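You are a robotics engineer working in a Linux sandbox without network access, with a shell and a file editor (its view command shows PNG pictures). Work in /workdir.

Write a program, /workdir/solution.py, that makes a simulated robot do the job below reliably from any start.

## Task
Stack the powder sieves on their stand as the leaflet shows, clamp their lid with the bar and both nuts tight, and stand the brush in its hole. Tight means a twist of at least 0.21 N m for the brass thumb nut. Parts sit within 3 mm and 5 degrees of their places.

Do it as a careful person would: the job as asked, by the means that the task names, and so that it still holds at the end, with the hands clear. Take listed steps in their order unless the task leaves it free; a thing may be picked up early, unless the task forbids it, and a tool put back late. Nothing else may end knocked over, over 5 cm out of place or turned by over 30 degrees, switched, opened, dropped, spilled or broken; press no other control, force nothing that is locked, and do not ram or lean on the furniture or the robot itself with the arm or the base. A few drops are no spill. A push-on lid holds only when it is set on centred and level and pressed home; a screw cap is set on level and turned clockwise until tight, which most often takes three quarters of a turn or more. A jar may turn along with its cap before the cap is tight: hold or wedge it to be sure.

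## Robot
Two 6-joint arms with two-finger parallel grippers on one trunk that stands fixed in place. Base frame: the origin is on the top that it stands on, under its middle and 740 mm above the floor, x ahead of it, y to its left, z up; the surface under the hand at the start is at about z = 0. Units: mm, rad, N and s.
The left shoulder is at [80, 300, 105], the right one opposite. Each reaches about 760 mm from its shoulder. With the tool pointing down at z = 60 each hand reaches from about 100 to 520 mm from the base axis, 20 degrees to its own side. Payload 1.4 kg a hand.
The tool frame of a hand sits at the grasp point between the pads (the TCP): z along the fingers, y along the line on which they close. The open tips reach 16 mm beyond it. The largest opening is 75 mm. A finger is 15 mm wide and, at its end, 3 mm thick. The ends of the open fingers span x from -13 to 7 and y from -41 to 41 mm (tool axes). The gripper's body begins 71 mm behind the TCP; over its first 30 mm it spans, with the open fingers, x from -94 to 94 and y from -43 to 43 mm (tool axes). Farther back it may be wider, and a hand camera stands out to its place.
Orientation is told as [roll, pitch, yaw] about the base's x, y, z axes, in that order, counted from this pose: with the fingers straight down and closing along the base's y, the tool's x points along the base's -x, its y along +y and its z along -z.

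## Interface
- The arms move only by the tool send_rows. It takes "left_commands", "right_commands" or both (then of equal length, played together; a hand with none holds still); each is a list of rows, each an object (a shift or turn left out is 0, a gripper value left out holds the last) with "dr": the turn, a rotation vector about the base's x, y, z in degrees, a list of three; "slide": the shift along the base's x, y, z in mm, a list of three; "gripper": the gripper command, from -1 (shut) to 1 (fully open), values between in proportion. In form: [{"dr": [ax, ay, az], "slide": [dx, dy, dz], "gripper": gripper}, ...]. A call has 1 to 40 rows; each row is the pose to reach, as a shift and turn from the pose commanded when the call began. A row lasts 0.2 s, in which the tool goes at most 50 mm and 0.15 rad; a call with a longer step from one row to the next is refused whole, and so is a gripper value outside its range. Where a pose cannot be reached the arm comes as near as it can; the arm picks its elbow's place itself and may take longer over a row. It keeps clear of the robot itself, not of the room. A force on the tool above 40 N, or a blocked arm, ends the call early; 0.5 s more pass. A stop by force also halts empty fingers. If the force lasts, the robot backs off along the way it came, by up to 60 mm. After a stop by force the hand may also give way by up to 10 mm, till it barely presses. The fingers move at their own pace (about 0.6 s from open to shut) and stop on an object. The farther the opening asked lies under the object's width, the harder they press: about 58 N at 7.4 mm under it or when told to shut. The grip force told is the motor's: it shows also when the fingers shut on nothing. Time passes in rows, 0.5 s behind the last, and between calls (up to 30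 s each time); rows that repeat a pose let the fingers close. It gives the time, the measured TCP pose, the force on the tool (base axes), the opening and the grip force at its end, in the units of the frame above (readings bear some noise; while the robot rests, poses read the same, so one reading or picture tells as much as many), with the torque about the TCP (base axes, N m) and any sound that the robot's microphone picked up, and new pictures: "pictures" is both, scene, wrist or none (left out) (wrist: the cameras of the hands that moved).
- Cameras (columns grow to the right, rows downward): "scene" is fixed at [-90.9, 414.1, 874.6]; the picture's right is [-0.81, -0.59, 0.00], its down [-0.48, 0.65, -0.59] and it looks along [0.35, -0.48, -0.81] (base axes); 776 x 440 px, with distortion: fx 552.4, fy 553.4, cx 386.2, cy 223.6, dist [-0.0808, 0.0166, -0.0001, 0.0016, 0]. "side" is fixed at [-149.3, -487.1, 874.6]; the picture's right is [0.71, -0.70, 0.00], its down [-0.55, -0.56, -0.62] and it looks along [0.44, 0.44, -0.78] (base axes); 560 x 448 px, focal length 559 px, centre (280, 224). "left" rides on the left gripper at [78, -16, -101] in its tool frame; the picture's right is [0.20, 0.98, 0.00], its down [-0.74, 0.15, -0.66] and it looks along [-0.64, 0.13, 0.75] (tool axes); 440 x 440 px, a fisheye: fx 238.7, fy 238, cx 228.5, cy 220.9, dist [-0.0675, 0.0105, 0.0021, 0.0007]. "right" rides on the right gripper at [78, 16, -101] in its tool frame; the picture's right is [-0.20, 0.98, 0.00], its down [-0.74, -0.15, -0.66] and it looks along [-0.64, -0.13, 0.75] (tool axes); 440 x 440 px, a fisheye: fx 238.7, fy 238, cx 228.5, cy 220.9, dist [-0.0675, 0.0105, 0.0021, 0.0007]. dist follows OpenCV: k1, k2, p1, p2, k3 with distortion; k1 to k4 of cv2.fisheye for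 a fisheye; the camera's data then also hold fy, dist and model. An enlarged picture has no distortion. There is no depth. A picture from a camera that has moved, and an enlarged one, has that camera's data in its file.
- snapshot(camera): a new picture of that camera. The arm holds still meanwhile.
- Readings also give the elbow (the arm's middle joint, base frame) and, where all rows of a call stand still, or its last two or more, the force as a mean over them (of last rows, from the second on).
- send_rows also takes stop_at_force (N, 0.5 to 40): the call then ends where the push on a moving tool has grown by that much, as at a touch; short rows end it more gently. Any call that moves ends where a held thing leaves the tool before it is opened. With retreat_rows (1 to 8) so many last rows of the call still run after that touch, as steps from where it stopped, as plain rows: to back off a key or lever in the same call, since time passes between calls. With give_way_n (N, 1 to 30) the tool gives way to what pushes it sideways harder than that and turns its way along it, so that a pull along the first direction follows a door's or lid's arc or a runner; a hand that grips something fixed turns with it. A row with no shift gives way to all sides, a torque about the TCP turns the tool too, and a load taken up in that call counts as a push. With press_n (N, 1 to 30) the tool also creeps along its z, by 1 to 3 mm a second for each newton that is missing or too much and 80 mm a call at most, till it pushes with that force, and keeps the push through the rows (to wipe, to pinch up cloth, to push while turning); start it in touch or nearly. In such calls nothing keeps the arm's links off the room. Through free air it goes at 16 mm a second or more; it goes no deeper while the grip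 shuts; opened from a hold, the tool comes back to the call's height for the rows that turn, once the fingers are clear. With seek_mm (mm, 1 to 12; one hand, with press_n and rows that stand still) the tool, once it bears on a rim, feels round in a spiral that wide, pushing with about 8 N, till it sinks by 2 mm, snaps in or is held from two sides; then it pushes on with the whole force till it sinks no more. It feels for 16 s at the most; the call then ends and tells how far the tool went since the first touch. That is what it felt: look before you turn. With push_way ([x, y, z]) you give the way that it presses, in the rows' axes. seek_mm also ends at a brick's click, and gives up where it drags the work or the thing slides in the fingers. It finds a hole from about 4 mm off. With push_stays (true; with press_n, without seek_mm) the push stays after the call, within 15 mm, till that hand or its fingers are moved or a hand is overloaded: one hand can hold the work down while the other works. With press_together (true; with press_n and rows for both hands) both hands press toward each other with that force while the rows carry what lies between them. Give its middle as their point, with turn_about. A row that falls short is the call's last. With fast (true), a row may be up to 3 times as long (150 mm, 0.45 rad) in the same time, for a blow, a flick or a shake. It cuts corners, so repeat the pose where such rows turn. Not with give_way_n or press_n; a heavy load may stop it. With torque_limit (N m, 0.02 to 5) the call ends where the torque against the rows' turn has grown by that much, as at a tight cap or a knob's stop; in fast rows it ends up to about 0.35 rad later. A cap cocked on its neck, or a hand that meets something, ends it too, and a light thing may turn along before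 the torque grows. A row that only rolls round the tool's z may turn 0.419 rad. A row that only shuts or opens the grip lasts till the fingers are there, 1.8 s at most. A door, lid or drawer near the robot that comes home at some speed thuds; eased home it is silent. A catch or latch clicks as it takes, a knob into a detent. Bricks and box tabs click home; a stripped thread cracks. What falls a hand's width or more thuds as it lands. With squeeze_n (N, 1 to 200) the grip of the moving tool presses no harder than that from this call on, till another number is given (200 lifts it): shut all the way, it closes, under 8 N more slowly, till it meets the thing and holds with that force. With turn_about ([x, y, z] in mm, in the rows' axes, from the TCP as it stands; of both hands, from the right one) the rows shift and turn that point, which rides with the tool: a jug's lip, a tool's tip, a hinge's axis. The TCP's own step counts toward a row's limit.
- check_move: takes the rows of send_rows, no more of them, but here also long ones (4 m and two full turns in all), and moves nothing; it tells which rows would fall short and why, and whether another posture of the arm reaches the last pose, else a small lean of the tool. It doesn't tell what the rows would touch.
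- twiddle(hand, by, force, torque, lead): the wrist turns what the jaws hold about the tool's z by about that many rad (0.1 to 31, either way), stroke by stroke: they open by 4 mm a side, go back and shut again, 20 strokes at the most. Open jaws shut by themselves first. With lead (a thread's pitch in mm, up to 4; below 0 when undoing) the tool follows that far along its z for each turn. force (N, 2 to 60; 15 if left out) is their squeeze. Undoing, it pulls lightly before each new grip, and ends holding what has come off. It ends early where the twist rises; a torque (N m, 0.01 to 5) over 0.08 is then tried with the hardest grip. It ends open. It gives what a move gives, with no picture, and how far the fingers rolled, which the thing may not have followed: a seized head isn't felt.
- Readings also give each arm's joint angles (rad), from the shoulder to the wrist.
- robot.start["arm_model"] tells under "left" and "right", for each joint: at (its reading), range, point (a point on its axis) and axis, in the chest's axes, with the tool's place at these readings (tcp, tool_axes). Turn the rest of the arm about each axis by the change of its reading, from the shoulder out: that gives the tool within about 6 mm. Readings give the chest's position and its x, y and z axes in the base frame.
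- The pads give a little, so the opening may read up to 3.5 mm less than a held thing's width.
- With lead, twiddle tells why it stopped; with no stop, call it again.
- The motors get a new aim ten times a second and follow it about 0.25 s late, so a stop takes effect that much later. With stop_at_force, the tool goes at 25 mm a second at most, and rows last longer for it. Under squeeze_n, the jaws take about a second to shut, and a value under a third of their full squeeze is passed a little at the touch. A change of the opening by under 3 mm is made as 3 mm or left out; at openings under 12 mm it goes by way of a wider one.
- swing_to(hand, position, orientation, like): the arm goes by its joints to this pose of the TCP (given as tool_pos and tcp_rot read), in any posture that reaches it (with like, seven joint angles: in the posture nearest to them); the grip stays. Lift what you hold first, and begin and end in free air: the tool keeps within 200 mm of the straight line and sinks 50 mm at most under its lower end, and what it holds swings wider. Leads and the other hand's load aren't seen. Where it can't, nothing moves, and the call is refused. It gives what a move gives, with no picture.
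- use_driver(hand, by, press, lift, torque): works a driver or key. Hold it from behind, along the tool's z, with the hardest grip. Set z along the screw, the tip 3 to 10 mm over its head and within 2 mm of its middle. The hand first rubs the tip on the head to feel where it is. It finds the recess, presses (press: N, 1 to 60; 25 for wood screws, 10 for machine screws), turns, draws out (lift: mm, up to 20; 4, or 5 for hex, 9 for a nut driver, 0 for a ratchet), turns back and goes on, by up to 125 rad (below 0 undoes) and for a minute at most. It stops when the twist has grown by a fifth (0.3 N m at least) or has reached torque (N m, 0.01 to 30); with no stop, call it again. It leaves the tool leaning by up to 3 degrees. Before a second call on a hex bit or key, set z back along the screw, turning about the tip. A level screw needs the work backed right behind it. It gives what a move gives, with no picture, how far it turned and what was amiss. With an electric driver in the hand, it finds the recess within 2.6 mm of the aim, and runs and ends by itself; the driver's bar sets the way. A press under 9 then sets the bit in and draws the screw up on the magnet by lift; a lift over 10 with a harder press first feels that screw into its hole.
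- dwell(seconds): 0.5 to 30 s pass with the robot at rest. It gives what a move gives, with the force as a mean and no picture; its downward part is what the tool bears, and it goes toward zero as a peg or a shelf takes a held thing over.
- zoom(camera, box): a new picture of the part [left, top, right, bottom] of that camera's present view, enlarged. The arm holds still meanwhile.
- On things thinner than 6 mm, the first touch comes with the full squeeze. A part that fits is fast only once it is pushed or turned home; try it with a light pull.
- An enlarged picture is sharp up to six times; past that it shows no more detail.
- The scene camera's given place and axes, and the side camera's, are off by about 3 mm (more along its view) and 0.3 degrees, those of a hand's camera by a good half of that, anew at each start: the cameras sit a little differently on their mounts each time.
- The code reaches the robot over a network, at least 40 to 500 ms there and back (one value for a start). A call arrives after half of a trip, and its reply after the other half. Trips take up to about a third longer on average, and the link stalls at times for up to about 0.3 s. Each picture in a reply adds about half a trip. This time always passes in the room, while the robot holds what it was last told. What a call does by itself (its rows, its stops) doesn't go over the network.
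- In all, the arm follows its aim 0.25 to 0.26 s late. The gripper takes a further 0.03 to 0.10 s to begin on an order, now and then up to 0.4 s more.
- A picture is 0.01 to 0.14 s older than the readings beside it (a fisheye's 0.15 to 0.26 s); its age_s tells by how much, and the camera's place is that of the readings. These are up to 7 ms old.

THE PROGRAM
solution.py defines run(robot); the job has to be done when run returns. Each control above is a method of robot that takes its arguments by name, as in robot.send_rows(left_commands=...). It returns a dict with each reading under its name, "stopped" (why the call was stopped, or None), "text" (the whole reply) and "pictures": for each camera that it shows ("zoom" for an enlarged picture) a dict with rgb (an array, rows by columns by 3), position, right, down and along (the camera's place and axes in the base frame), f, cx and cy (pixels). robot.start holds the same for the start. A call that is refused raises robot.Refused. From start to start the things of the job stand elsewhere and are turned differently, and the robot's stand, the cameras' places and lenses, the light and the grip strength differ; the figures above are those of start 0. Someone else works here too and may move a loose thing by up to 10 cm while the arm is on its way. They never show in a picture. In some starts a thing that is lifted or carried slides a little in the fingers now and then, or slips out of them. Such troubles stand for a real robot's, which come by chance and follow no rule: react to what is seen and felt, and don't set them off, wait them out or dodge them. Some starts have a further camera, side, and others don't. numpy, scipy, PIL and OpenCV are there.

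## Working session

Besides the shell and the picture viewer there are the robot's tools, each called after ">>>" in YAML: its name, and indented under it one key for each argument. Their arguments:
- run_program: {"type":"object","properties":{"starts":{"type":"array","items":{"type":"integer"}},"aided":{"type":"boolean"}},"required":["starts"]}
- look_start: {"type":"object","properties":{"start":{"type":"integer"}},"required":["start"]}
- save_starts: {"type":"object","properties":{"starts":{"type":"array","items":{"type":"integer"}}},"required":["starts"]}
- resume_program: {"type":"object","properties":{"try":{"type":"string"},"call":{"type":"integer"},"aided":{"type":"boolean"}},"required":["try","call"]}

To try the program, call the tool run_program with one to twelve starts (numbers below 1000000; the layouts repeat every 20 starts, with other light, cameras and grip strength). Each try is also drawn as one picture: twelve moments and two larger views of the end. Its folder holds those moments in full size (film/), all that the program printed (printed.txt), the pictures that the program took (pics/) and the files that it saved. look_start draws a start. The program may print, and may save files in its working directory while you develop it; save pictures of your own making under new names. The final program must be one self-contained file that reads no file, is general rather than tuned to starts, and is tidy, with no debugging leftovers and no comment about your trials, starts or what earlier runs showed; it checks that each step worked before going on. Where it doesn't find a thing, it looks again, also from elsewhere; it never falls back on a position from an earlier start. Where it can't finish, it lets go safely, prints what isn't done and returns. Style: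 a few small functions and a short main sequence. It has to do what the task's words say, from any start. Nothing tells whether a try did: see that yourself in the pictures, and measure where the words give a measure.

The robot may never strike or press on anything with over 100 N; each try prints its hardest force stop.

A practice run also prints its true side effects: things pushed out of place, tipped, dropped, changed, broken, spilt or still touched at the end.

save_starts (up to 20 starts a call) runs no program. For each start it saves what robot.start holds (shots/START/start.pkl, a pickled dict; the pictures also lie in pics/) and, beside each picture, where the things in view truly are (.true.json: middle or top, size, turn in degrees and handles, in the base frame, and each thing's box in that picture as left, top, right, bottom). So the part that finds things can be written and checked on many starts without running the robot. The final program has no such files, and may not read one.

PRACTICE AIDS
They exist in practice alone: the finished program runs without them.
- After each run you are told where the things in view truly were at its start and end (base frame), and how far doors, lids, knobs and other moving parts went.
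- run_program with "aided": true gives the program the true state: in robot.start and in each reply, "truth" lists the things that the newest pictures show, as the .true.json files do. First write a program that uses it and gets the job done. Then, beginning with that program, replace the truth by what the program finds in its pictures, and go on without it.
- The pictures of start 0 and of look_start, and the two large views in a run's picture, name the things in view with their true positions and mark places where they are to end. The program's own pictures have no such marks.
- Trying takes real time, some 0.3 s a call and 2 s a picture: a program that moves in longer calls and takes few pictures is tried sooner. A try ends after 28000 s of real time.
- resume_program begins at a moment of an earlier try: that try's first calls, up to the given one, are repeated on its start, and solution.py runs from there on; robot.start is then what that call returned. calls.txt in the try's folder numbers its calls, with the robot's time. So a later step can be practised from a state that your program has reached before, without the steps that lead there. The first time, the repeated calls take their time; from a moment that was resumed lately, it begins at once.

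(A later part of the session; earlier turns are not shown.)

```bash
cd /workdir; ls src; wc -l src/*; diff solution.py bak/solution_058.py && echo same
```

```text
1_geometry.py
2_vision.py
3_arm.py
4_room.py
5_finding.py
6_handling.py
7_job.py
  269 src/1_geometry.py
  166 src/2_vision.py
  254 src/3_arm.py
  104 src/4_room.py
  227 src/5_finding.py
  256 src/6_handling.py
  147 src/7_job.py
 1423 total
same
```

```bash
cd /workdir; cat src/7_job.py; cat src/6_*.py
```

```text
# ---------------------------------------------------------------- tightening

LEAD, STROKE_LEAN = 1.25, 45
TIGHT = 0.42  # N m as read, of which the joints' friction makes up to 0.15


class Turner:
    """A hand at a nut. Its stroke runs clockwise from share 0 to 1, and it knows the nut's place from both ends."""

    def __init__(self, room, arm, name):
        self.arm, self.hand = arm, grasp(BY_FLATS, STROKE_LEAN)
        goal, yaws, arm.drift = pose(room.route(name).goal[:3, 3]), np.arange(-90, 11, 5) * arm.sign, pose()
        yaws = yaws[arm.joints([goal @ turn(Z, yaw) @ self.hand for yaw in yaws])[1] > 0.07][:19]
        if len(yaws) < 4:
            raise Trouble('a nut is out of reach')
        self.yaws = np.array([yaws.max(), yaws.min()])
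        nut = close_in(room, name, arm, BY_FLATS, STROKE_LEAN, goal @ turn(Z, yaws.mean()), from_above(35, 18))
        self.places = np.array([nut[:3, 3]] * 2)

    def share(self):
        T = self.arm.tool() @ inv(self.hand)
        return np.interp(-np.degrees(np.arctan2(T[1, 0], T[0, 0])), -self.yaws, (0, 1))

    def nut(self, share):
        weights = np.array([1 - share, share])
        return pose(weights @ self.places) @ turn(Z, weights @ self.yaws)

    def arc(self, share):
        """Poses to command for a swing round the nut."""
        shares = np.linspace(self.share(), share, 2 + int(4.5 * abs(share - self.share())))[1:]
        return self.arm.track(self.arm.joints([self.nut(k) @ self.hand for k in shares])[0])


def swing_open(turners, share):
    """Open the fingers and bring the hands to this share of their strokes."""
    command({turner.arm: [turner.arm.aim] for turner in turners}, BY_FLATS.free)
    command({turner.arm: turner.arc(share) for turner in turners})
    for turner in turners:
        if norm((turner.nut(share) @ turner.hand - turner.arm.tool())[:3, 3]) > 2:
            turner.arm.settle(turner.nut(share) @ turner.hand, 1.5)


def stroke(turners, loose):
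    """Grip both nuts, so that the stand stays, and turn the loose ones step by step; gives those still loose.

    The arms would meet if the right hand got far ahead of the left.
    """
    left, right = turners
    swing_open(turners, 0)
    command({turner.arm: [turner.arm.aim] for turner in turners}, 0)
    if not all(turner.arm.holds() for turner in turners):
        raise Trouble('the grip missed the nut')
    for share in np.linspace(0, 1, 7)[1:]:
        command({turner.arm: turner.arc(share) for turner in loose})
        for turner in loose:
            turner.places[:, 2] -= LEAD * np.ptp(turner.yaws) / 360 / 6
        loose = [turner for turner in loose if turner.arm.moment[2] < TIGHT]
        if not loose or right.share() - left.share() > 0.4:
            break
    return loose


def tighten(room, _):
    """Run the nuts down together, so that the bar stays level, till one and the same stroke finds both tight."""
    turners = loose = [Turner(room, arm, name) for arm, name in zip(room.arms, NUTS)]
    for end in (1, 0):
        swing_open(turners, end)
        for turner in turners:
            turner.places[end] = see(turner.arm, NUT, turner.nut(end), (2, 2, 2, 0.02, 0.02, 0.15))[:3, 3]
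    for _ in range(42):
        turning = loose or turners
        loose = stroke(turners, turning)
        if turning == turners and not loose:
            break
    swing_open(turners, 0.5)
    return turning == turners and not loose and np.mean([turner.places for turner in turners], (0, 1))[2] < CLAMPED + 3


# ---------------------------------------------------------------- the job

def clear_hands(room):
    """Back out, lay down what is still held, and bring both hands out of the way."""
    for arm in room.arms:
        if arm.load and (not arm.holds() or in_place(room.route(arm.load), arm.tool() @ arm.held)):
            room.last_seen, arm.load = arm.tool()[:3, 3], None
        if arm.trail and not arm.load:
            arm.grip(arm.manner.free)
        arm.back_out()
    for arm in room.arms:
        if arm.load:
            room.park(arm.other)
            set_down(room, arm)
    room.park(*room.arms)


def install(room, name):
    """Take a part a step nearer to its place; tells whether it is there."""
    find(room)
    room.park(*room.arms)
    T, route = room.things[name], room.route(name)
    if in_place(route, T):
        del room.things[name]
        room.loose.remove(name)
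        room.stack += route.prisms
        return True
    choice = plan(room, name, T, True) or plan(room, name, T, False)
    if not choice:
        raise Trouble('it cannot be taken where it lies')
    take(room, name, *choice[:-1])
    if choice.goal:
        put(room, choice.arm, choice.goal.end, choice.goal.way)


def persist(room, step, name):
    """Repeat a step, each time from clear hands, till it tells that it is done."""
    doubt, room.setbacks = False, 0
    for _ in range(15):
        try:
            clear_hands(room)
            if doubt:
                doubt = check_stand(room)
            if step(room, name):
                return
        except (Trouble, room.robot.Refused) as trouble:
            print(f'{name}: {trouble}')
            doubt, room.setbacks = not isinstance(trouble, NoWay), room.setbacks + 1
            if doubt and name in room.things:
                room.miss(name)
    raise Trouble(f'{name}: given up')


def run(robot):
    room = Room(robot)
    steps = [(install, name) for name in PARTS]
    steps.insert(-1, (tighten, 'tightening the nuts'))
    try:
        for arm in room.arms:
            calibrate(arm)
        while steps:
            persist(room, *steps[0])
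            del steps[0]
    except Exception as trouble:
        print(f'{trouble}; not done:', ', '.join(name for _, name in steps))
        with suppress(Trouble, robot.Refused):
            clear_hands(room)


# ---------------------------------------------------------------- taking and placing

Plan = namedtuple('Plan', 'arm grip lean start goal')
Approach = namedtuple('Approach', 'ease end way')
FROM_ABOVE = from_above(95, 70, 45, 22)


def grasp(grip, lean):
    """The tool's pose in the frame of a part that it holds."""
    return hand_pose(grip.spot, 0, lean) @ pose(-np.array(grip.point))


def along(T, way):
    """The poses that lie by these offsets beside T and up its own axis, or straight up if it has fallen."""
    up = Z if fallen(T) else T[:3, 2]
    return np.array([pose((x, y, 0) + z * up) @ T for x, y, z in way])


def grasps(part, T, onward):
    """The grips and leans that are worth trying on a part at T."""
    if onward or not fallen(T):
        return [(grip, lean) for grip in part.grips[:1 if onward else None] for lean in grip.leans]
    grip = FALLS[part.shape].grip
    return [(grip, side * tilt(T) + lean) for side in (-1, 1) for lean in grip.leans]


def least_tilt(grip, lean):
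    """How near to upright a part that is held like this can be set down."""
    return min((lean - other for other in grip.leans), key=abs)


def in_place(route, T):
    x, y, z = (T - route.goal)[:3, 3]
    return np.hypot(x, y) < 4.5 and -8 < z < 3 and tilt(T) < route.askew


def approaches(room, arm, hand, T, way, yaws, gap, skip=()):
    """The three turns of T that the hand gets to most easily, each with as much of the way as it needs."""
    turns = [T @ turn(Z, yaw) for yaw in yaws]
    poses = np.array([along(turned, [*way, (0, 0, 4)]) for turned in turns]) @ hand
    eases = room.ease(arm, poses, gap, skip=skip, others=arm.other.joints(arm.other.home())[0])[:, :-2]
    firsts = (np.minimum(eases, 16) + 0.3 * np.arange(len(way) - 1)).argmax(1)
    options = [Approach(ease[first], turned, way[first:]) for ease, turned, first in zip(eases, turns, firsts)]
    return sorted((option for option in options if option.ease > 7), key=lambda option: -option.ease)[:3]


def plan(room, name, T, onward):
    """An arm and grasp that suit the part at T, and if it is to go onward, its route too. Setbacks vary the choice."""
    options, route = [], room.route(name)
    way = route.way if norm((T - route.goal)[:2, 3]) < 25 else FROM_ABOVE
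    for arm, (grip, lean) in product(room.arms, grasps(PARTS[name], T, onward)):
        hand, gap = grasp(grip, lean), max(grip.free, grip.gaps[0] + 6)
        goals = approaches(room, arm, hand, route.goal, route.way, route.yaws, gap, [name]) if onward else [None]
        for goal in goals[:1]:
            for start in approaches(room, arm, hand, T, way, grip.yaws, gap, [name]):
                eases = np.array([start.ease / 1.3, (goal or start).ease])
                merit = min(*eases, 14) + 0.05 * eases.sum() - 0.2 * abs(least_tilt(grip, lean))
                options.append((CHANCE.normal(merit, 0.5 * room.setbacks), Plan(arm, grip, lean, start, goal)))
    for _, option in sorted(options, key=lambda option: -option[0])[:12]:
        poses = along(option.start.end, [*option.start.way, (0, 0, 0)]) @ grasp(option.grip, option.lean)
        if option.arm.can_reach(*option.arm.joints(poses)[0]):
            return option


def free_spots(room, name):
    """Spots on the board with room for the part, the roomiest and the nearest to the robot's middle first."""
    spots = table_top(room, 35) + BOARD_TOP * Z
    space = np.min([shape.distance(apply(inv(T), spots + 10 * Z)) for shape, T in room.solids()], 0)
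    merit = 3 * np.minimum(space, 70) - norm(spots - room.arms[0].base - 280 * X, axis=1)
    size = np.ptp(PARTS[name].shape.points, axis=0).max()
    fit = (space > max(42, 12 + size / 2)) & (BOARD.distance(spots - 99 * Z) < -32)
    return spots[fit][np.argsort(-merit[fit])]


def see(arm, shape, T, slack, frame=None, hidden=()):
    """The pose of a shape that is expected near T, from an enlarged picture."""
    view = arm.look(apply(T, shape.points), 6 + 2 * max(slack)).without(*hidden)
    T, share = view.search(shape, T, slack, frame)
    if share < 0.6 * shape.sure:
        raise Trouble('a part is not where it was expected')
    return T


def see_load(arm):
    """Measure how the held part sits in the fingers."""
    part, T = PARTS[arm.load], arm.tool() @ arm.held
    if not arm.holds():
        raise Trouble('it has left the fingers')
    arm.held = inv(arm.tool()) @ see(arm, part.shape, T, (3, 1, 3, 0.02, *part.sway[1:]), T @ pose(arm.manner.spot))


def see_stand(room, arm):
    """Correct the arm's idea of where it is by a look at the stand."""
    loads = [apply(a.tool() @ a.held, PARTS[a.load].shape.points) for a in room.arms if a.load]
    seen = see(arm, stand_shape(*room.stack), room.stand, (6, 6, 6, 0.015, 0.015, 0.025), room.stand @ lift(120), loads)
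    arm.drift = room.stand @ inv(seen) @ arm.drift


def close_in(room, name, arm, grip, lean, T, way):
    """Bring the open fingers to the part under the camera's eye; gives the part's pose."""
    part, hand, seen = PARTS[name], grasp(grip, lean), T
    arm.open(grip.free)
    room.travel(arm, along(T, way)[0] @ hand)
    arm.manner = grip
    for k, slack in enumerate([8] + [3] * (len(way) - 1), 1):
        arm.advance(along(T, way[:k]) @ hand)
        seen = see(arm, part.shape, seen, (slack, slack, slack, *part.sway))
        T = seen @ moved(difference(inv(seen) @ T, pose()) * (0, 0, 0, 0, 0, grip.yaws is ROUND))
    arm.advance(along(T, way) @ hand, 0.7)
    if fallen(T):
        arm.feel_down(T @ hand)
    else:
        arm.settle(T @ hand, 1, 8)
    return T


def take(room, name, arm, grip, lean, start):
    close_in(room, name, arm, grip, lean, start.end, start.way)
    arm.grip(grip.hold)
    if not arm.holds():
        raise Trouble('the grip missed')
    del room.things[name]
    arm.load, arm.held, arm.lean = name, inv(grasp(grip, lean)), lean
    arm.back_out()
    see_load(arm)


def let_go(room, arm):
    room.things[arm.load], arm.load = arm.tool() @ arm.held, None
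    arm.grip(arm.manner.free)
    arm.back_out()


def lay(room, arm, way):
    """Lower the held part along this way and let go if it gets to the end; one left tilted is looked for anew."""
    name = arm.load
    room.travel(arm, arm.carrying(way[0]))
    see_load(arm)
    arm.trail = list(arm.carrying(way[:-1]))
    arm.feel_down(arm.carrying(lift(-6) @ way[-1]))
    if (arm.tool() @ arm.held - way[-1])[2, 3] > 7:
        return arm.back_out()
    let_go(room, arm)
    if tilt(way[-1]) > 1:
        room.miss(name)


def set_down(room, arm):
    """Lay the held part on the board, as upright as may be, and if possible where an arm can take it on to its goal."""
    name, grip, tried = arm.load, arm.manner, []
    rest = PARTS[name].shape.lying(least_tilt(grip, arm.lean))
    for choosy, spot in product((True, False), free_spots(room, name)[:20]):
        hand = arm.carrying(rest)
        for _, end, way in approaches(room, arm, hand, pose(spot), FROM_ABOVE, ROUND, grip.free, [name])[:1]:
            if all(norm(spot - other) > 80 for other in tried) and (not choosy or plan(room, name, end @ rest, True)):
                with suppress(NoWay):
                    lay(room, arm, along(end, [*way, (0, 0, 0)]) @ rest)
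                    tried.append(spot)
            if not arm.load:
                return
    raise Trouble('there is no place to lay it down')


def watch(room, arm, point, others):
    """Bring the other hand to where its camera sees the point from aside, clear of these tool poses."""
    eye, sight = arm.other, unit((point - (others[-1] @ arm.mount)[:3, 3])[:2])
    picks = CHANCE.uniform((-135, 15, -25, 0.25, -0.3, 190), (45, 55, 25, 0.55, 0.3, 390), (2000, 6))
    poses = np.array([hand_pose(point, yaw * eye.sign, lean) @ turn(X, roll)
                      @ pose(far * unit((x, y, -0.9)) - eye.mount[:3, 3]) for yaw, lean, roll, x, y, far in picks])
    rays = (poses @ eye.mount)[:, :3, 3] - point
    crosswise, steep = abs(unit(rays[:, :2]) @ (sight[1], -sight[0])), unit(rays)[:, 2]
    merit = 200 * crosswise - 0.25 * picks[:, 5] - 150 * abs(steep - 0.45)
    poses, eye.drift = poses[np.argsort(-merit)], pose()
    for some in np.split(poses, 5):
        for T in some[room.ease(eye, some[:, None], eye.gap, floor=40, others=arm.joints(others)[0])[:, 0] > 10][:4]:
            with suppress(NoWay):
                return room.travel(eye, T)
    raise Trouble('the other hand finds no place to look from')


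def cross_check(room, arm, keys):
    """Measure where the held part is over the stand. Each camera is trusted across its line of sight alone."""
    see_load(arm)
    for eye in (arm, arm.other):
        see_stand(room, eye)
    T = arm.tool() @ arm.held
    aside = see(arm.other, PARTS[arm.load].shape, T, (5, 5, 5, 0.02, 0.04, 0.03))
    rows, errors = list(np.diag(np.repeat([0.05, 5], 3))), [0] * 6
    for (eye, seen), key in product(((arm, T), (arm.other, aside)), keys):
        ray = unit(apply(T, key) - (eye.tool() @ eye.mount)[:3, 3])
        level = unit(np.cross(Z, ray))
        for across in (level, 0.3 * np.cross(ray, level)):
            rows.append([*across, *np.cross(T[:3, :3] @ key, across)])
            errors.append(across @ (apply(seen, key) - apply(T, key)))
    shift, spin = np.linalg.lstsq(rows, errors, rcond=None)[0].reshape(2, 3)
    fused = pose(T[:3, 3] + shift, rot(spin) @ T[:3, :3])
    arm.held = inv(arm.tool()) @ fused
    return fused


def line_up(room, arm, goal, route):
    """Bring the held part down to just over its goal, till both cameras agree that it is in line."""
    for height in (route.way[-1][2], *[route.hover] * 4):
        arm.settle(arm.carrying(goal @ lift(height)), 0.6, 6)
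        miss = apply(inv(goal) @ cross_check(room, arm, route.keys), route.keys) - route.keys
        if height == route.hover and norm(miss[:, :2], axis=1).max() < 1.8:
            return
    raise Trouble('it does not line up')


def lower(arm, goal, hover, radius):
    """Lower the held part to its goal, and rub it round where it meets an edge; tells whether it went down.

    It is aimed a little ahead, since a touch pushes the leaning hand back.
    """
    goal = goal @ pose(0.7 * X)
    arm.settle(arm.carrying(goal @ lift(hover)), 0.4, 6)
    for spiral in (np.linspace(0, 1, 24), ()):
        arm.glide(arm.carrying(goal @ lift(-1.5)), 2, stop_at_force=10)
        height = (arm.tool() @ arm.held - goal)[2, 3]
        if height < 3 or not len(spiral):
            return height < 3
        round_about = np.c_[radius * spiral[:, None] * bearings(1080 * spiral), height - 1.5 - 1.5 * spiral]
        arm.follow(arm.joints([arm.carrying(goal @ pose(place)) for place in round_about])[0])


def centre(room, arm, goal, route):
    """Shift the lowered part to the middle of its play; tells whether it is in place."""
    T = cross_check(room, arm, route.keys)
    for _ in range(3):
        if in_place(route, T) and norm((T - goal)[:2, 3]) > route.aside:
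            arm.settle(arm.carrying(goal @ lift(-0.5)), 0.5, 4)
            T = cross_check(room, arm, route.keys)
    return in_place(route, T)


def put(room, arm, goal, way):
    """Set the held part in its place on the stand, with the other hand's camera looking on."""
    name, part, route = arm.load, PARTS[arm.load], room.route(arm.load)
    room.travel(arm, arm.carrying(along(goal, way)[0]))
    watch(room, arm, goal[:3, 3] + route.hover * Z, arm.carrying(along(goal, [*way, (0, 0, 0)])))
    see_load(arm)
    for eye in room.arms:
        see_stand(room, eye)
        eye.learn()
    for k in range(len(way)):
        arm.advance(arm.carrying(along(goal, way[:k + 1])), 1.5)
    for radius in (2, 2, 3, 3.5):
        line_up(room, arm, goal, route)
        if lower(arm, goal, route.hover, radius) and centre(room, arm, goal, route):
            let_go(room, arm)
            room.things[name] = see(arm.other, part.shape, goal, (2, 2, 2, *part.sway))
            return
    raise Trouble('it does not go home')
```

```bash
cd /workdir; cat src/1_geometry.py | sed -n 95,269p; cat src/3_arm.py
```

```text
    """Evenly spaced points along a line through the corners, and its direction at each."""
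    corners = np.array(corners, float)
    lengths = np.r_[0, np.cumsum(norm(np.diff(corners, axis=0), axis=1))]
    at = np.linspace(0, lengths[-1], 2 * max(len(corners) // 4 + 2, int(lengths[-1] / step)) + 1)
    points = np.stack([np.interp(at, lengths, c) for c in corners.T], 1)
    return points[1::2], unit(points[2::2] - points[:-2:2])


def bearings(degrees):
    return np.c_[np.cos(np.radians(degrees)), np.sin(np.radians(degrees))]


class Prism(namedtuple('Prism', 'x y a b r foot top sides', defaults=[64])):
    """An upright solid whose outline is a rectangle with half sizes a and b and corners of radius r."""

    def rim(self, z):
        ways = bearings((np.arange(self.sides + 1) + 0.5) * 360 / self.sides)
        corners = self[:2] + np.sign(ways) * (self.a - self.r, self.b - self.r) + self.r * ways
        return np.c_[corners, [z] * len(ways)]

    def flanks(self, eye):
        """The two upright lines that bound it as seen from the eye."""
        if abs(eye[0] - self.x) < self.a + 5 and abs(eye[1] - self.y) < self.b + 5:
            return []
        foot, top = self.rim(self.foot), self.rim(self.top)
        aside = np.angle((foot - eye) @ (1, 1j, 0) / complex(self.x - eye[0], self.y - eye[1]))
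        return [(foot[i], top[i]) for i in (aside.argmin(), aside.argmax())]

    def hides(self, points, eye):
        x, y, a, b, r, foot, top, sides = self
        faces = np.vstack([np.pad(bearings(np.arange(0, 180, 15)), ((0, 0), (0, 1))), Z])
        half = np.r_[abs(faces[:-1]) @ (a - r, b - r, 0) + r * np.cos(np.pi / sides), (top - foot) / 2] - 0.3
        rates = (eye - points) @ faces.T + 1e-9
        middle, span = ((x, y, (foot + top) / 2) - points) @ faces.T / rates, half / abs(rates)
        return np.maximum((middle - span).max(1), 0) < np.minimum((middle + span).min(1), 1)

    def distance(self, points):
        def outside(u, v):
            return np.where((u > 0) & (v > 0), np.hypot(u, v), np.maximum(u, v))

        x, y, z = np.moveaxis(points, -1, 0)
        aside = outside(abs(x - self.x) - self.a + self.r, abs(y - self.y) - self.b + self.r) - self.r
        return outside(aside, np.maximum(self.foot - z, z - self.top))


def drum(r, foot, top, x=0, y=0, sides=64):
    return Prism(x, y, r, r, r, foot, top, sides)


def ring(r, z, x=0, y=0):
    return drum(r, z, z, x, y).rim(z)


class Shape:
    """Prisms and the lines that show on them. Blanks take up room and hide things, but are not looked for.

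    Where the share `sure` of its outline is found in a picture, it is taken to be there. `bare` is how it
    looks when it has fallen, if more of it shows then.
    """

    def __init__(self, solids, lines=(), blanks=(), step=2.0, sure=0.5, bare=None):
        self.outlined, self.solids, self.step, self.sure = solids, [*solids, *blanks], step, sure
        self.bare = bare or self
        rims = [solid.rim(z) for solid in solids for z in (solid.foot, solid.top)]
        self.lines = [path(corners, step) for corners in [*rims, *lines]]
        self.points = np.vstack([points for points, _ in self.lines])

    def footing(self, T):
        """The spot under its middle on which it rests at this pose."""
        hull = apply(T, np.vstack([solid.rim(z)[1:] for solid in self.solids for z in (solid.foot, solid.top)]))
        return np.r_[(hull.min(0) + hull.max(0))[:2] / 2, hull[:, 2].min()]

    def lying(self, degrees):
        """Its pose when it is tipped over by so much and rests on the origin."""
        return pose(-self.footing(turn(Y, degrees))) @ turn(Y, degrees)

    def edges(self, eye):
        """Points and directions of the edges that show from the eye; its sole shows from below alone."""
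        flanks = [path(ends, self.step) for solid in self.outlined for ends in solid.flanks(eye)]
        points, ways = map(np.vstack, zip(*self.lines, *flanks))
        seen = ~np.any([solid.hides(points, eye) for solid in self.solids] + [(points[:, 2] <= 0) & (eye[2] > 0)], 0)
        return points[seen], ways[seen]

    @lru_cache(None)
    def aspect(self, *direction):
        """Some of the edges that show from afar in this direction."""
        points, ways = self.edges(300 * unit(np.array(direction)))
        return points[::1 + len(points) // 50], ways[::1 + len(points) // 50]

    def distance(self, points):
        return np.min([solid.distance(points) for solid in self.solids], 0)


@lru_cache
def stand_shape(*load):
    """The stand with these prisms on it."""
    rods = [drum(3.9, PLATE_TOP, ROD_TOP - 1.1, y=y) for y in RODS]
    lines = [ring(r, z, y=y) for y in RODS for r, z in ((3.9, 201), (2.8, ROD_TOP))]
    lines += [ring(6.3, PLATE_TOP, *BRUSH_HOLE[:2]), ring(28, PLATE_TOP)]
    lines += [] if load else [ring(28, 39.5), ring(25, 39.5)]
    return Shape([PLATE, *rods], lines, [drum(28, PLATE_TOP, 39.5), *load])


BOARD, PLATE = Prism(70, -15, 160, 315, 0, -999, BOARD_TOP), Prism(0, -15, 45, 95, 5, BOARD_TOP, PLATE_TOP)
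SIEVE = Shape([drum(28, 6, 26)], [ring(25, 26), ring(23.5, 0)], [drum(23.5, 0, 6)], sure=0.6)
LID = Shape([drum(27.9, 5.8, 8.8), drum(9.9, 9.8, 24.9)], [ring(27, 10), ring(23.5, 0)],
            [drum(23.5, 0, 6), drum(26.8, 6, 10)], sure=0.52)
NUT = Shape([drum(14, 5, 16, sides=12), drum(8, 0.1, 5.5, sides=12)], [ring(4.2, 16), ring(4.2, 0)], step=1, sure=0.55)
BAR = Shape([Prism(0, 0, 70, 12, 5, 0.4, 7.9)], [ring(4.9, 7.9, x) for x in RODS] * 3, step=1.5, sure=0.66)
FERRULE, BRISTLES = drum(6.4, 61, 73), [drum(6.1, 73, 97), drum(7.6, 83, 93)]
BARE_BRUSH = Shape([drum(5.8, 2, 61), FERRULE], [ring(6.1, 97), *[ring(4, 0.1), ring(6.4, 61), ring(6.4, 73)] * 2],
                   BRISTLES, step=1.5)
BRUSH = Shape([drum(5.9, 24, 61), FERRULE], [ring(6.1, 97)], [drum(5.9, 0, 24), *BRISTLES], step=1.5, bare=BARE_BRUSH)
FINGERS = Shape([], [np.array(ends) * (1, k, 1) for k in (-1, 1) for ends in (
    [(-8.8, 37.5, 12), (-37.3, 37.5, -28)], [(-3, 37.5, 14.8), (5, 37.5, 14.8)],
    [(7, 40.3, 12), (7, 42.25, -4)], [(7, 43.55, -10), (7, 57.6, -45)])], step=1)

# How a part is taken: a spot on it and where that lies in the tool's frame, the openings for letting go and
# holding, the openings that tell of a hold, and the tool's leans and yaws against the part.
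Grip = namedtuple('Grip', 'spot point free hold gaps leans yaws')
ROUND = range(-180, 180, 15)
FROM_WITHIN = Grip((0, 0, 26), (-3, 0, 1.5), 24, 46, (30, 42), (5, 12, 20, 28, 35), ROUND)
BY_WALL = [Grip((0, y, 26), (-4, 0, 6), 28, 0, (1.5, 13), (-30, -15, 0, 20, 40), ROUND) for y in (-26, 26)]
BY_KNOB = Grip((0, 0, 21), (0, 0, 10), 42, 0, (15, 23), (-30, -20, 5, 15, 25, 30, 35, 40, 45), ROUND)
BY_FLATS = Grip((0, 0, 13), (0, 0, 10), 46, 0, (23, 30), (-25, 5, 25, 30, 35, 40), ROUND)
BY_SIDES = Grip((0, 0, 8.5), (0, 0, 10), 46, 0, (19, 27), (20, 35, 40, 45), (0, 180))
BY_HANDLE = Grip((0, 0, 46), (-1, 0, 11), 36, 0, (7, 17), (45, 50, 55), ROUND)

# How a dropped part comes to rest: its tilts, each with the number of bearings to try, and the grip that turns
# it back, whose leans count from the vertical.
Fall = namedtuple('Fall', 'tilts grip')
TIPPING = (-35, -15, 0, 20, 45)
ACROSS = Grip((0, 0, 9), (0, 0, 7), 75, 0, (50, 60), TIPPING, ROUND)
FALLS = {SIEVE: Fall({20: 9, 40: 16, 90: 24, 180: 1}, ACROSS),
         LID: Fall({25: 10, 140: 20, 180: 1}, ACROSS),
         BAR: Fall({}, BY_SIDES),
         NUT: Fall({90: 24, 180: 1}, BY_FLATS._replace(spot=(0, 0, 7), point=(0, 0, 11), leans=TIPPING)),
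         BRUSH: Fall({90: 48}, BY_HANDLE._replace(point=(0, 0, 12), leans=(10,)))}

# How a part goes to its goal: the offsets that it passes, the height from which it is lowered, the tool's
# yaws there, the points that have to line up, the prisms that stand for it afterwards, and the tilt and
# offset that may stay.
Route = namedtuple('Route', 'goal way hover yaws keys prisms askew aside', defaults=[8, 5])
FRONT, MIDDLE = range(-60, 61, 15), [(0, 0, 0)]


def from_above(*heights):
    return [(0, 0, z) for z in heights]


def onto_stack(level, *prisms):
    way = [(x, 0, 22) for x in (-135, -110, -85, -60, -30, 0)]
    return Route(lift(SEAT + PITCH * level), way, 9, FRONT, MIDDLE, prisms, askew=4, aside=1.2)


# A part: its shape, how far its turns are in doubt, a patch on it (x points to the eye) and that patch's colour
# against the board's, its grips (the first is for the route) and its route. They stand in the leaflet's order.
Part = namedtuple('Part', 'shape sway patch colour grips route')
WALLS = {'pan': (0.37, 0.38, 0.41), 'white': (0.68, 0.69, 0.71), 'blue': (0.05, 0.16, 0.39),
         'yellow': (0.6, 0.45, 0.01), 'green': (0.05, 0.28, 0.12), 'red': (0.38, 0.05, 0.03),
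         'black': (0.04, 0.04, 0.04)}
NUTS = ('left nut', 'right nut')
PARTS = {name: Part(SIEVE, (0.06, 0.06, 0.01), ring(25, 21)[20:44], WALLS[name], [FROM_WITHIN, *BY_WALL],
                    onto_stack(k, drum(28, 40 + PITCH * k, 60 + PITCH * k))) for k, name in enumerate(WALLS)}
PARTS['lid'] = Part(LID, (0.06, 0.06, 0.01), ring(6, 25), (0.29, 0.3, 0.33), [BY_KNOB], onto_stack(
    len(WALLS), drum(28, 180, 184), drum(10, 184, 200)))
PARTS['bar'] = Part(BAR, (0.01, 0.04, 0.05), ring(8, 8), (0.73, 0.74, 0.77), [BY_SIDES], Route(
    lift(202), from_above(68, 40, 31), 25, (-90, 90), [(x, 0, 0) for x in RODS], [Prism(0, 0, 12, 70, 5, 200, 208)]))
PARTS |= {name: Part(NUT, (0.05, 0.05, 0.15), ring(9, 16), (0.72, 0.55, 0.17), [BY_FLATS], Route(
    pose((0, y, THREAD_TOP)), from_above(60, 40, 18), 11, ROUND, MIDDLE, [drum(14, 210, 231, y=y)]))
    for name, y in zip(NUTS, RODS)}
HANDLE = path([(5.9, 0, 30), (5.9, 0, 58)], 2)[0]
PARTS['brush'] = Part(BRUSH, (0.04, 0.04, 0.01), HANDLE, (0.54, 0.36, 0.21), [BY_HANDLE], Route(
    pose(BRUSH_HOLE), from_above(76, 51, 25), 18, ROUND, from_above(0, 70), [drum(8.5, 18, 115, *BRUSH_HOLE[:2])]))



# ---------------------------------------------------------------- the arms

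FRICTION = np.array([1.5, 1.5, 2.5, 6, 8, 8]) * 1e-3
FINGER_RIM = [(7, 16, 3), (7, -6, 5), (7, -52, 24), (7, -66, 24), (-94, -66, 24), (-94, -55, 24), (-60, -42, 19),
              (-44, -28, 14), (-25, -8, 6), (-6, 16, 3), (7, 16, 3)]


@lru_cache
def hand_parts(gap):
    """Points that outline each finger and the gripper's body."""
    rims = [(0, FINGER_RIM), (1, FINGER_RIM), (0.33, FINGER_RIM[5:8]), (0.67, FINGER_RIM[5:8])]
    fingers = [[[(x, k * (gap / 2 + outer * thick), z) for x, z, thick in rim] for outer, rim in rims]
               + [[(7, k * (gap / 2 + 24), -53), (-90, k * (gap / 2 + 24), -53)]] for k in (-1, 1)]
    body = [[(x, y, z) for x, y in ((3, 42), (3, -42), (-90, -42), (-90, 42), (3, 42))] for z in (-68, -95)]
    return [np.array([p for rim in part for a, b in zip(rim, rim[1:]) for p in [a, *path([a, b], 7)[0]]])
            for part in fingers + [body]]


def raised(q):
    """Joint angles that hold the hand high up on the same bearing."""
    return q * (1, 0, 0, 0, 1, 1) + (0, -0.35, 1.2, 1.3, 0, 0)


def command(motions, grip=None, **options):
    """Send each arm its poses as the motors tell them; tells whether a stop that was asked for ended the motion."""
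    count = max(map(len, motions.values()))
    for first in range(0, count, 25):
        parts = {arm: (poses + poses[-1:] * count)[first:min(first + 25, count)] for arm, poses in motions.items()}
        reply = next(iter(parts)).robot.send_rows(**ChainMap(*(arm.rows(parts[arm], grip) for arm in parts)), **options)
        cut_short = reply['stopped'] or 'short' in reply['text'] and 'the arm fell short'
        for arm, poses in parts.items():
            arm.read(reply)
            arm.aim = arm.reading if cut_short else poses[-1]
        if cut_short and 'asked' not in cut_short:
            raise Trouble(cut_short)
        if cut_short:
            return True
    return False


class Arm:
    """One arm: its kinematics, corrected by what its camera has seen, and its motions."""

    def __init__(self, robot, side):
        self.robot, self.side, self.sign = robot, side, 1 if side == 'left' else -1
        model, chest = robot.start['arm_model'][side], np.array(robot.start['chest position'])
        self.used = used = [i for i, axis in enumerate(model['axis']) if norm(axis) > 0.5]
        self.rest, self.limits = np.array(model['at'])[used], np.array(model['range'])[used].T
        self.pivots, self.axes = np.array(model['point'])[used] + chest, unit(np.array(model['axis'])[used])
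        self.rest_tool = pose(model['tcp'] + chest, rot(rotvec(np.transpose(model['tool_axes']))))
        self.offsets, self.base = np.zeros(6), np.array([-270.0, -25.0, 0.0])
        self.sightings, self.bias, self.drift = [], np.zeros(6), pose()
        self.load, self.held, self.manner, self.lean, self.trail = None, pose(), None, 0, []
        self.other, self.white = None, np.array([205, 190, 165])
        self.read(robot.start)
        self.aim = self.reading
        self.lens = picture = robot.start['pictures'][side]
        axes = rot(rotvec(np.transpose([picture['right'], picture['down'], picture['along']])))
        self.mount = inv(self.reading) @ pose(picture['position'], axes)
        fingers, _ = View(picture, self.mount).fit(FINGERS, pose(), np.repeat([3, 0.001], 3), reaches=(8, 5, 3, 2))
        self.mount = inv(fingers) @ self.mount

    def read(self, reply):
        axes = Rotation.from_euler('xyz', reply[self.side + '_tcp_rot']).as_matrix() @ DOWN
        self.reading = pose(reply[self.side + '_tool_pos'], axes)
        self.q = self.solve(self.reading, np.array(reply[self.side + '_joint angles'])[self.used])[0]
        self.gap, self.moment = reply[self.side + '_finger_gap'], reply[self.side + '_moment']

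    def chain(self, q):
        """The tool's pose as the motors tell it, and each joint's place and axis."""
        T, pivots, axes = np.broadcast_to(np.eye(4), q.shape[:-1] + (4, 4)), [], []
        for i, (pivot, axis) in enumerate(zip(self.pivots, self.axes)):
            pivots.append(T[..., :3, :3] @ pivot + T[..., :3, 3])
            axes.append(T[..., :3, :3] @ axis)
            angle, cross = (q[..., i] - self.rest[i])[..., None, None], np.cross(np.eye(3), axis)
            screw = np.zeros((4, 4))
            screw[:3, :3], screw[:3, 3] = cross, -cross @ pivot
            T = T @ (np.eye(4) + np.sin(angle) * screw + (1 - np.cos(angle)) * screw @ screw)
        return T @ self.rest_tool, np.stack(pivots, -2), np.stack(axes, -2)

    def solve(self, T, q):
        for _ in range(40):
            at, pivots, axes = self.chain(q)
            error = difference(T, at) * np.repeat([1, 200], 3)
            if abs(error).max() < 0.01:
                break
            J = np.concatenate([np.cross(axes, at[..., None, :3, 3] - pivots), 200 * axes], -1)
            step = np.linalg.solve(J @ np.swapaxes(J, -1, -2) + 20 * np.eye(6), J @ error[..., None])[..., 0]
            q = np.clip(q + step / np.maximum(1, abs(step).max(-1, keepdims=True) / 0.5),
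                        self.limits[0] - 0.2, self.limits[1] + 0.2)
        return q, abs(error).max(-1) < 0.3

    def tool(self, q=None):
        """Where the tool truly is."""
        return self.drift @ pose(self.base) @ self.chain((self.q if q is None else q) + self.offsets)[0]

    def joints(self, T):
        """Joint readings that bring the tool to T, and how far they stay from their limits."""
        T = inv(self.drift @ pose(self.base)) @ np.asarray(T)
        q = np.tile(self.rest, T.shape[:-2] + (1,))
        wrist = T[..., :3, 3] - 170 * T[..., :3, 2] - 44 * T[..., :3, 0] - self.pivots[0]
        q[..., 0] = np.arctan2(wrist[..., 1], wrist[..., 0]) * self.axes[0, 2]
        q[..., 5] = np.clip(-difference(T, self.chain(q)[0])[..., 5] * -self.axes[5, 2], -2, 2)
        q, reached = self.solve(T, q)
        q = q - self.offsets
        return q, np.where(reached, np.minimum(q - self.limits[0], self.limits[1] - q).min(-1), -1)

    def learn(self):
        """Refit the joint errors and the base's place, now that the camera has told where the tool is."""
        self.sightings.append((self.q, self.tool()))
        q, seen = map(np.array, zip(*self.sightings))

        def misfit(x):
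            errors = difference(pose(x[6:]) @ self.chain(q + x[:6])[0], seen) / np.repeat([1.5, 0.005], 3)
            return np.r_[errors.ravel(), x[:6] / [0.05, 0.04, 0.04, 0.04, 0.04, 0.05], x[8] / 3]

        x = least_squares(misfit, np.r_[self.offsets, self.base], loss='soft_l1', f_scale=2).x
        self.offsets, self.base = x[:6], x[6:]
        self.drift = seen[-1] @ inv(self.tool()) @ self.drift

    def look(self, points=None, margin=0):
        """A picture of the hand's camera, enlarged on the points and a margin round them if any are given."""
        camera = self.tool() @ self.mount
        if points is None:
            picture = self.robot.snapshot(camera=self.side)['pictures'][self.side]
        else:
            size = self.lens['rgb'].shape[1::-1]
            pixels = np.clip(View(self.lens, camera).project(points), 0, size)
            margin *= self.lens['f'] / norm(points - camera[:3, 3], axis=1).mean()
            middle, half = (pixels.min(0) + pixels.max(0)) / 2, max(np.ptp(pixels, axis=0).max() / 2 + margin, 30)
            box = np.clip([middle - half, middle + half], 0, size).astype(int)
            picture = self.robot.zoom(camera=self.side, box=box.ravel().tolist())['pictures']['zoom']
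        hands = [apply(arm.tool(), part) for arm in (self, self.other) for part in hand_parts(round(arm.gap))]
        return View(picture, camera).without(*(part for part in hands if apply(inv(camera), part)[:, 2].max() > 50))

    def rows(self, poses, grip=None):
        """This arm's commands for these poses; a turn of more than half round is counted on."""
        rows, last = [], np.zeros(3)
        for shift, spin in difference(np.array(poses), self.aim).reshape(-1, 2, 3):
            last = min(spin, spin - 2 * np.pi * unit(spin), key=lambda spin: norm(spin - last))
            rows.append({'slide': shift.tolist(), 'dr': np.degrees(last).tolist()})
        if grip is not None:
            rows[0]['gripper'] = grip / 37.5 - 1
        return {self.side + '_commands': rows}

    def track(self, corners, step=30):
        """Poses to command for a way through these joint angles, each joint led by its friction."""
        way, last = [], self.q
        lag = self.solve(self.aim, self.q)[0] - self.q - self.bias
        if norm(lag) > 0.025:
            way += list(self.q + self.bias + np.linspace(lag, 0 * lag, 2 + int(norm(lag) / 0.05))[1:])
        for q in corners:
            ends = self.chain(np.linspace(last, q, 5))[0]
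            moves = difference(ends[1:], ends[:-1])
            count = 1 + int(4 * max(norm(moves[:, :3], axis=1).max() / step, norm(moves[:, 3:], axis=1).max() / 0.11))
            lead = FRICTION * np.clip((q - last) / 0.002, -1, 1)
            way += list(np.linspace(last, q, count + 1)[1:] + lead + self.bias)
            last = q
        return list(self.chain(np.clip(way + way[-1:], self.limits[0] + 0.005, self.limits[1] - 0.005))[0])

    def follow(self, corners, step=30, **options):
        return command({self: self.track(corners, step)}, **options)

    def catch_up(self):
        """In free air the tool is at its aim; put right an aim that cut-off moves have left astray."""
        if norm(self.solve(self.aim, self.q)[0] - self.q) > 0.035:
            self.aim, self.bias = self.reading, np.zeros(6)

    def settle(self, T, within=0.6, step=30, **options):
        """Go to T and work off what the soft joints leave over."""
        q, margin = self.joints(T)
        if margin < 0:
            raise Trouble('out of reach')
        for _ in range(6):
            self.follow([q], step, **options)
            error = difference(self.tool(), T)
            if norm(error[:3]) < within and norm(error[3:]) < within / 60:
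                break
            self.bias = np.clip(self.bias + 0.35 * (q - self.q), -0.05, 0.05)

    def glide(self, T, step, **options):
        """Go straight to T, by so many millimetres a row."""
        start = self.tool()
        move = difference(T, start)
        shares = np.linspace(0, 1, 2 + int(norm(move[:3]) / 15))[1:]
        q, margin = self.joints([pose(start[:3, 3] + k * move[:3], rot(k * move[3:]) @ start[:3, :3]) for k in shares])
        if margin.min() < 0:
            raise Trouble('out of reach')
        return self.follow(q, step, **options)

    def feel_down(self, T):
        """Lower the tool to T, or till it touches. As it sets off, the joints' friction may feel like a light touch."""
        if not self.glide(lift(15) @ T, 4, stop_at_force=20):
            self.glide(T, 4, stop_at_force=8)

    def advance(self, way, within=1):
        """Go on to the last pose of this way, and keep the way in mind."""
        self.trail = list(way)
        self.settle(way[-1], within, 10)

    def back_out(self):
        way, self.trail = self.trail[::-1], []
        if way:
            self.follow(self.joints(way)[0], 10)

    def grip(self, gap):
        command({self: [self.aim] * 3}, gap)

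    def open(self, gap):
        if abs(self.gap - gap) > 4:
            self.grip(gap)

    def holds(self):
        return self.manner.gaps[0] < self.gap < self.manner.gaps[1]

    def body(self, q, gap, skip=()):
        """Balls that outline the hand, its load and the forearm at these joint angles."""
        T, pivots, _ = self.chain(q)
        camera, points = np.array([84, -17 * self.sign, -108]), list(hand_parts(round(gap)))
        if self.load and self.load not in skip:
            points.append(apply(self.held, PARTS[self.load].shape.points[::5]))
        balls = np.vstack([np.pad(np.vstack(points), ((0, 0), (0, 1))), [(*camera, 21)],
                           [(-44, 0, z, 33) for z in range(-100, -200, -20)],
                           [(*p, 7) for p in path([(-15, 0, -125), camera], 12)[0]]])
        hand = spread(T, balls[:, :3])
        links = np.moveaxis(np.vstack([np.linspace(pivots[..., i, :], pivots[..., i + 1, :], n)
                                       for i, n in ((2, 9), (3, 3))]), 0, -2)
        return np.concatenate([hand, links], -2), np.r_[balls[:, 3], [42] * 12], pivots

    def placed(self, q, gap, skip=()):
        """The same balls where they truly are."""
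        points, radii, _ = self.body(q + self.offsets, gap, skip)
        return apply(self.drift, points + self.base), radii

    def carrying(self, T):
        """The tool's pose that brings the held part to T."""
        return T @ inv(self.held)

    def beside(self, x, y, z, yaw, lean):
        """A tool pose that is given in the robot's frame as for the left arm."""
        return pose(self.base) @ hand_pose((x, y * self.sign, z), yaw * self.sign, lean)

    def home(self):
        return self.beside(300, 380, 280, 10, 35)

    def can_follow(self, corners):
        """The robot's own word on whether it can go this way."""
        poses = self.track(corners)
        return 'fall short' not in self.robot.check_move(**self.rows(poses[::-1][::1 + len(poses) // 40][::-1]))['text']

    def can_reach(self, *corners):
        return self.can_follow([raised(self.q), raised(corners[0]), *corners])
```

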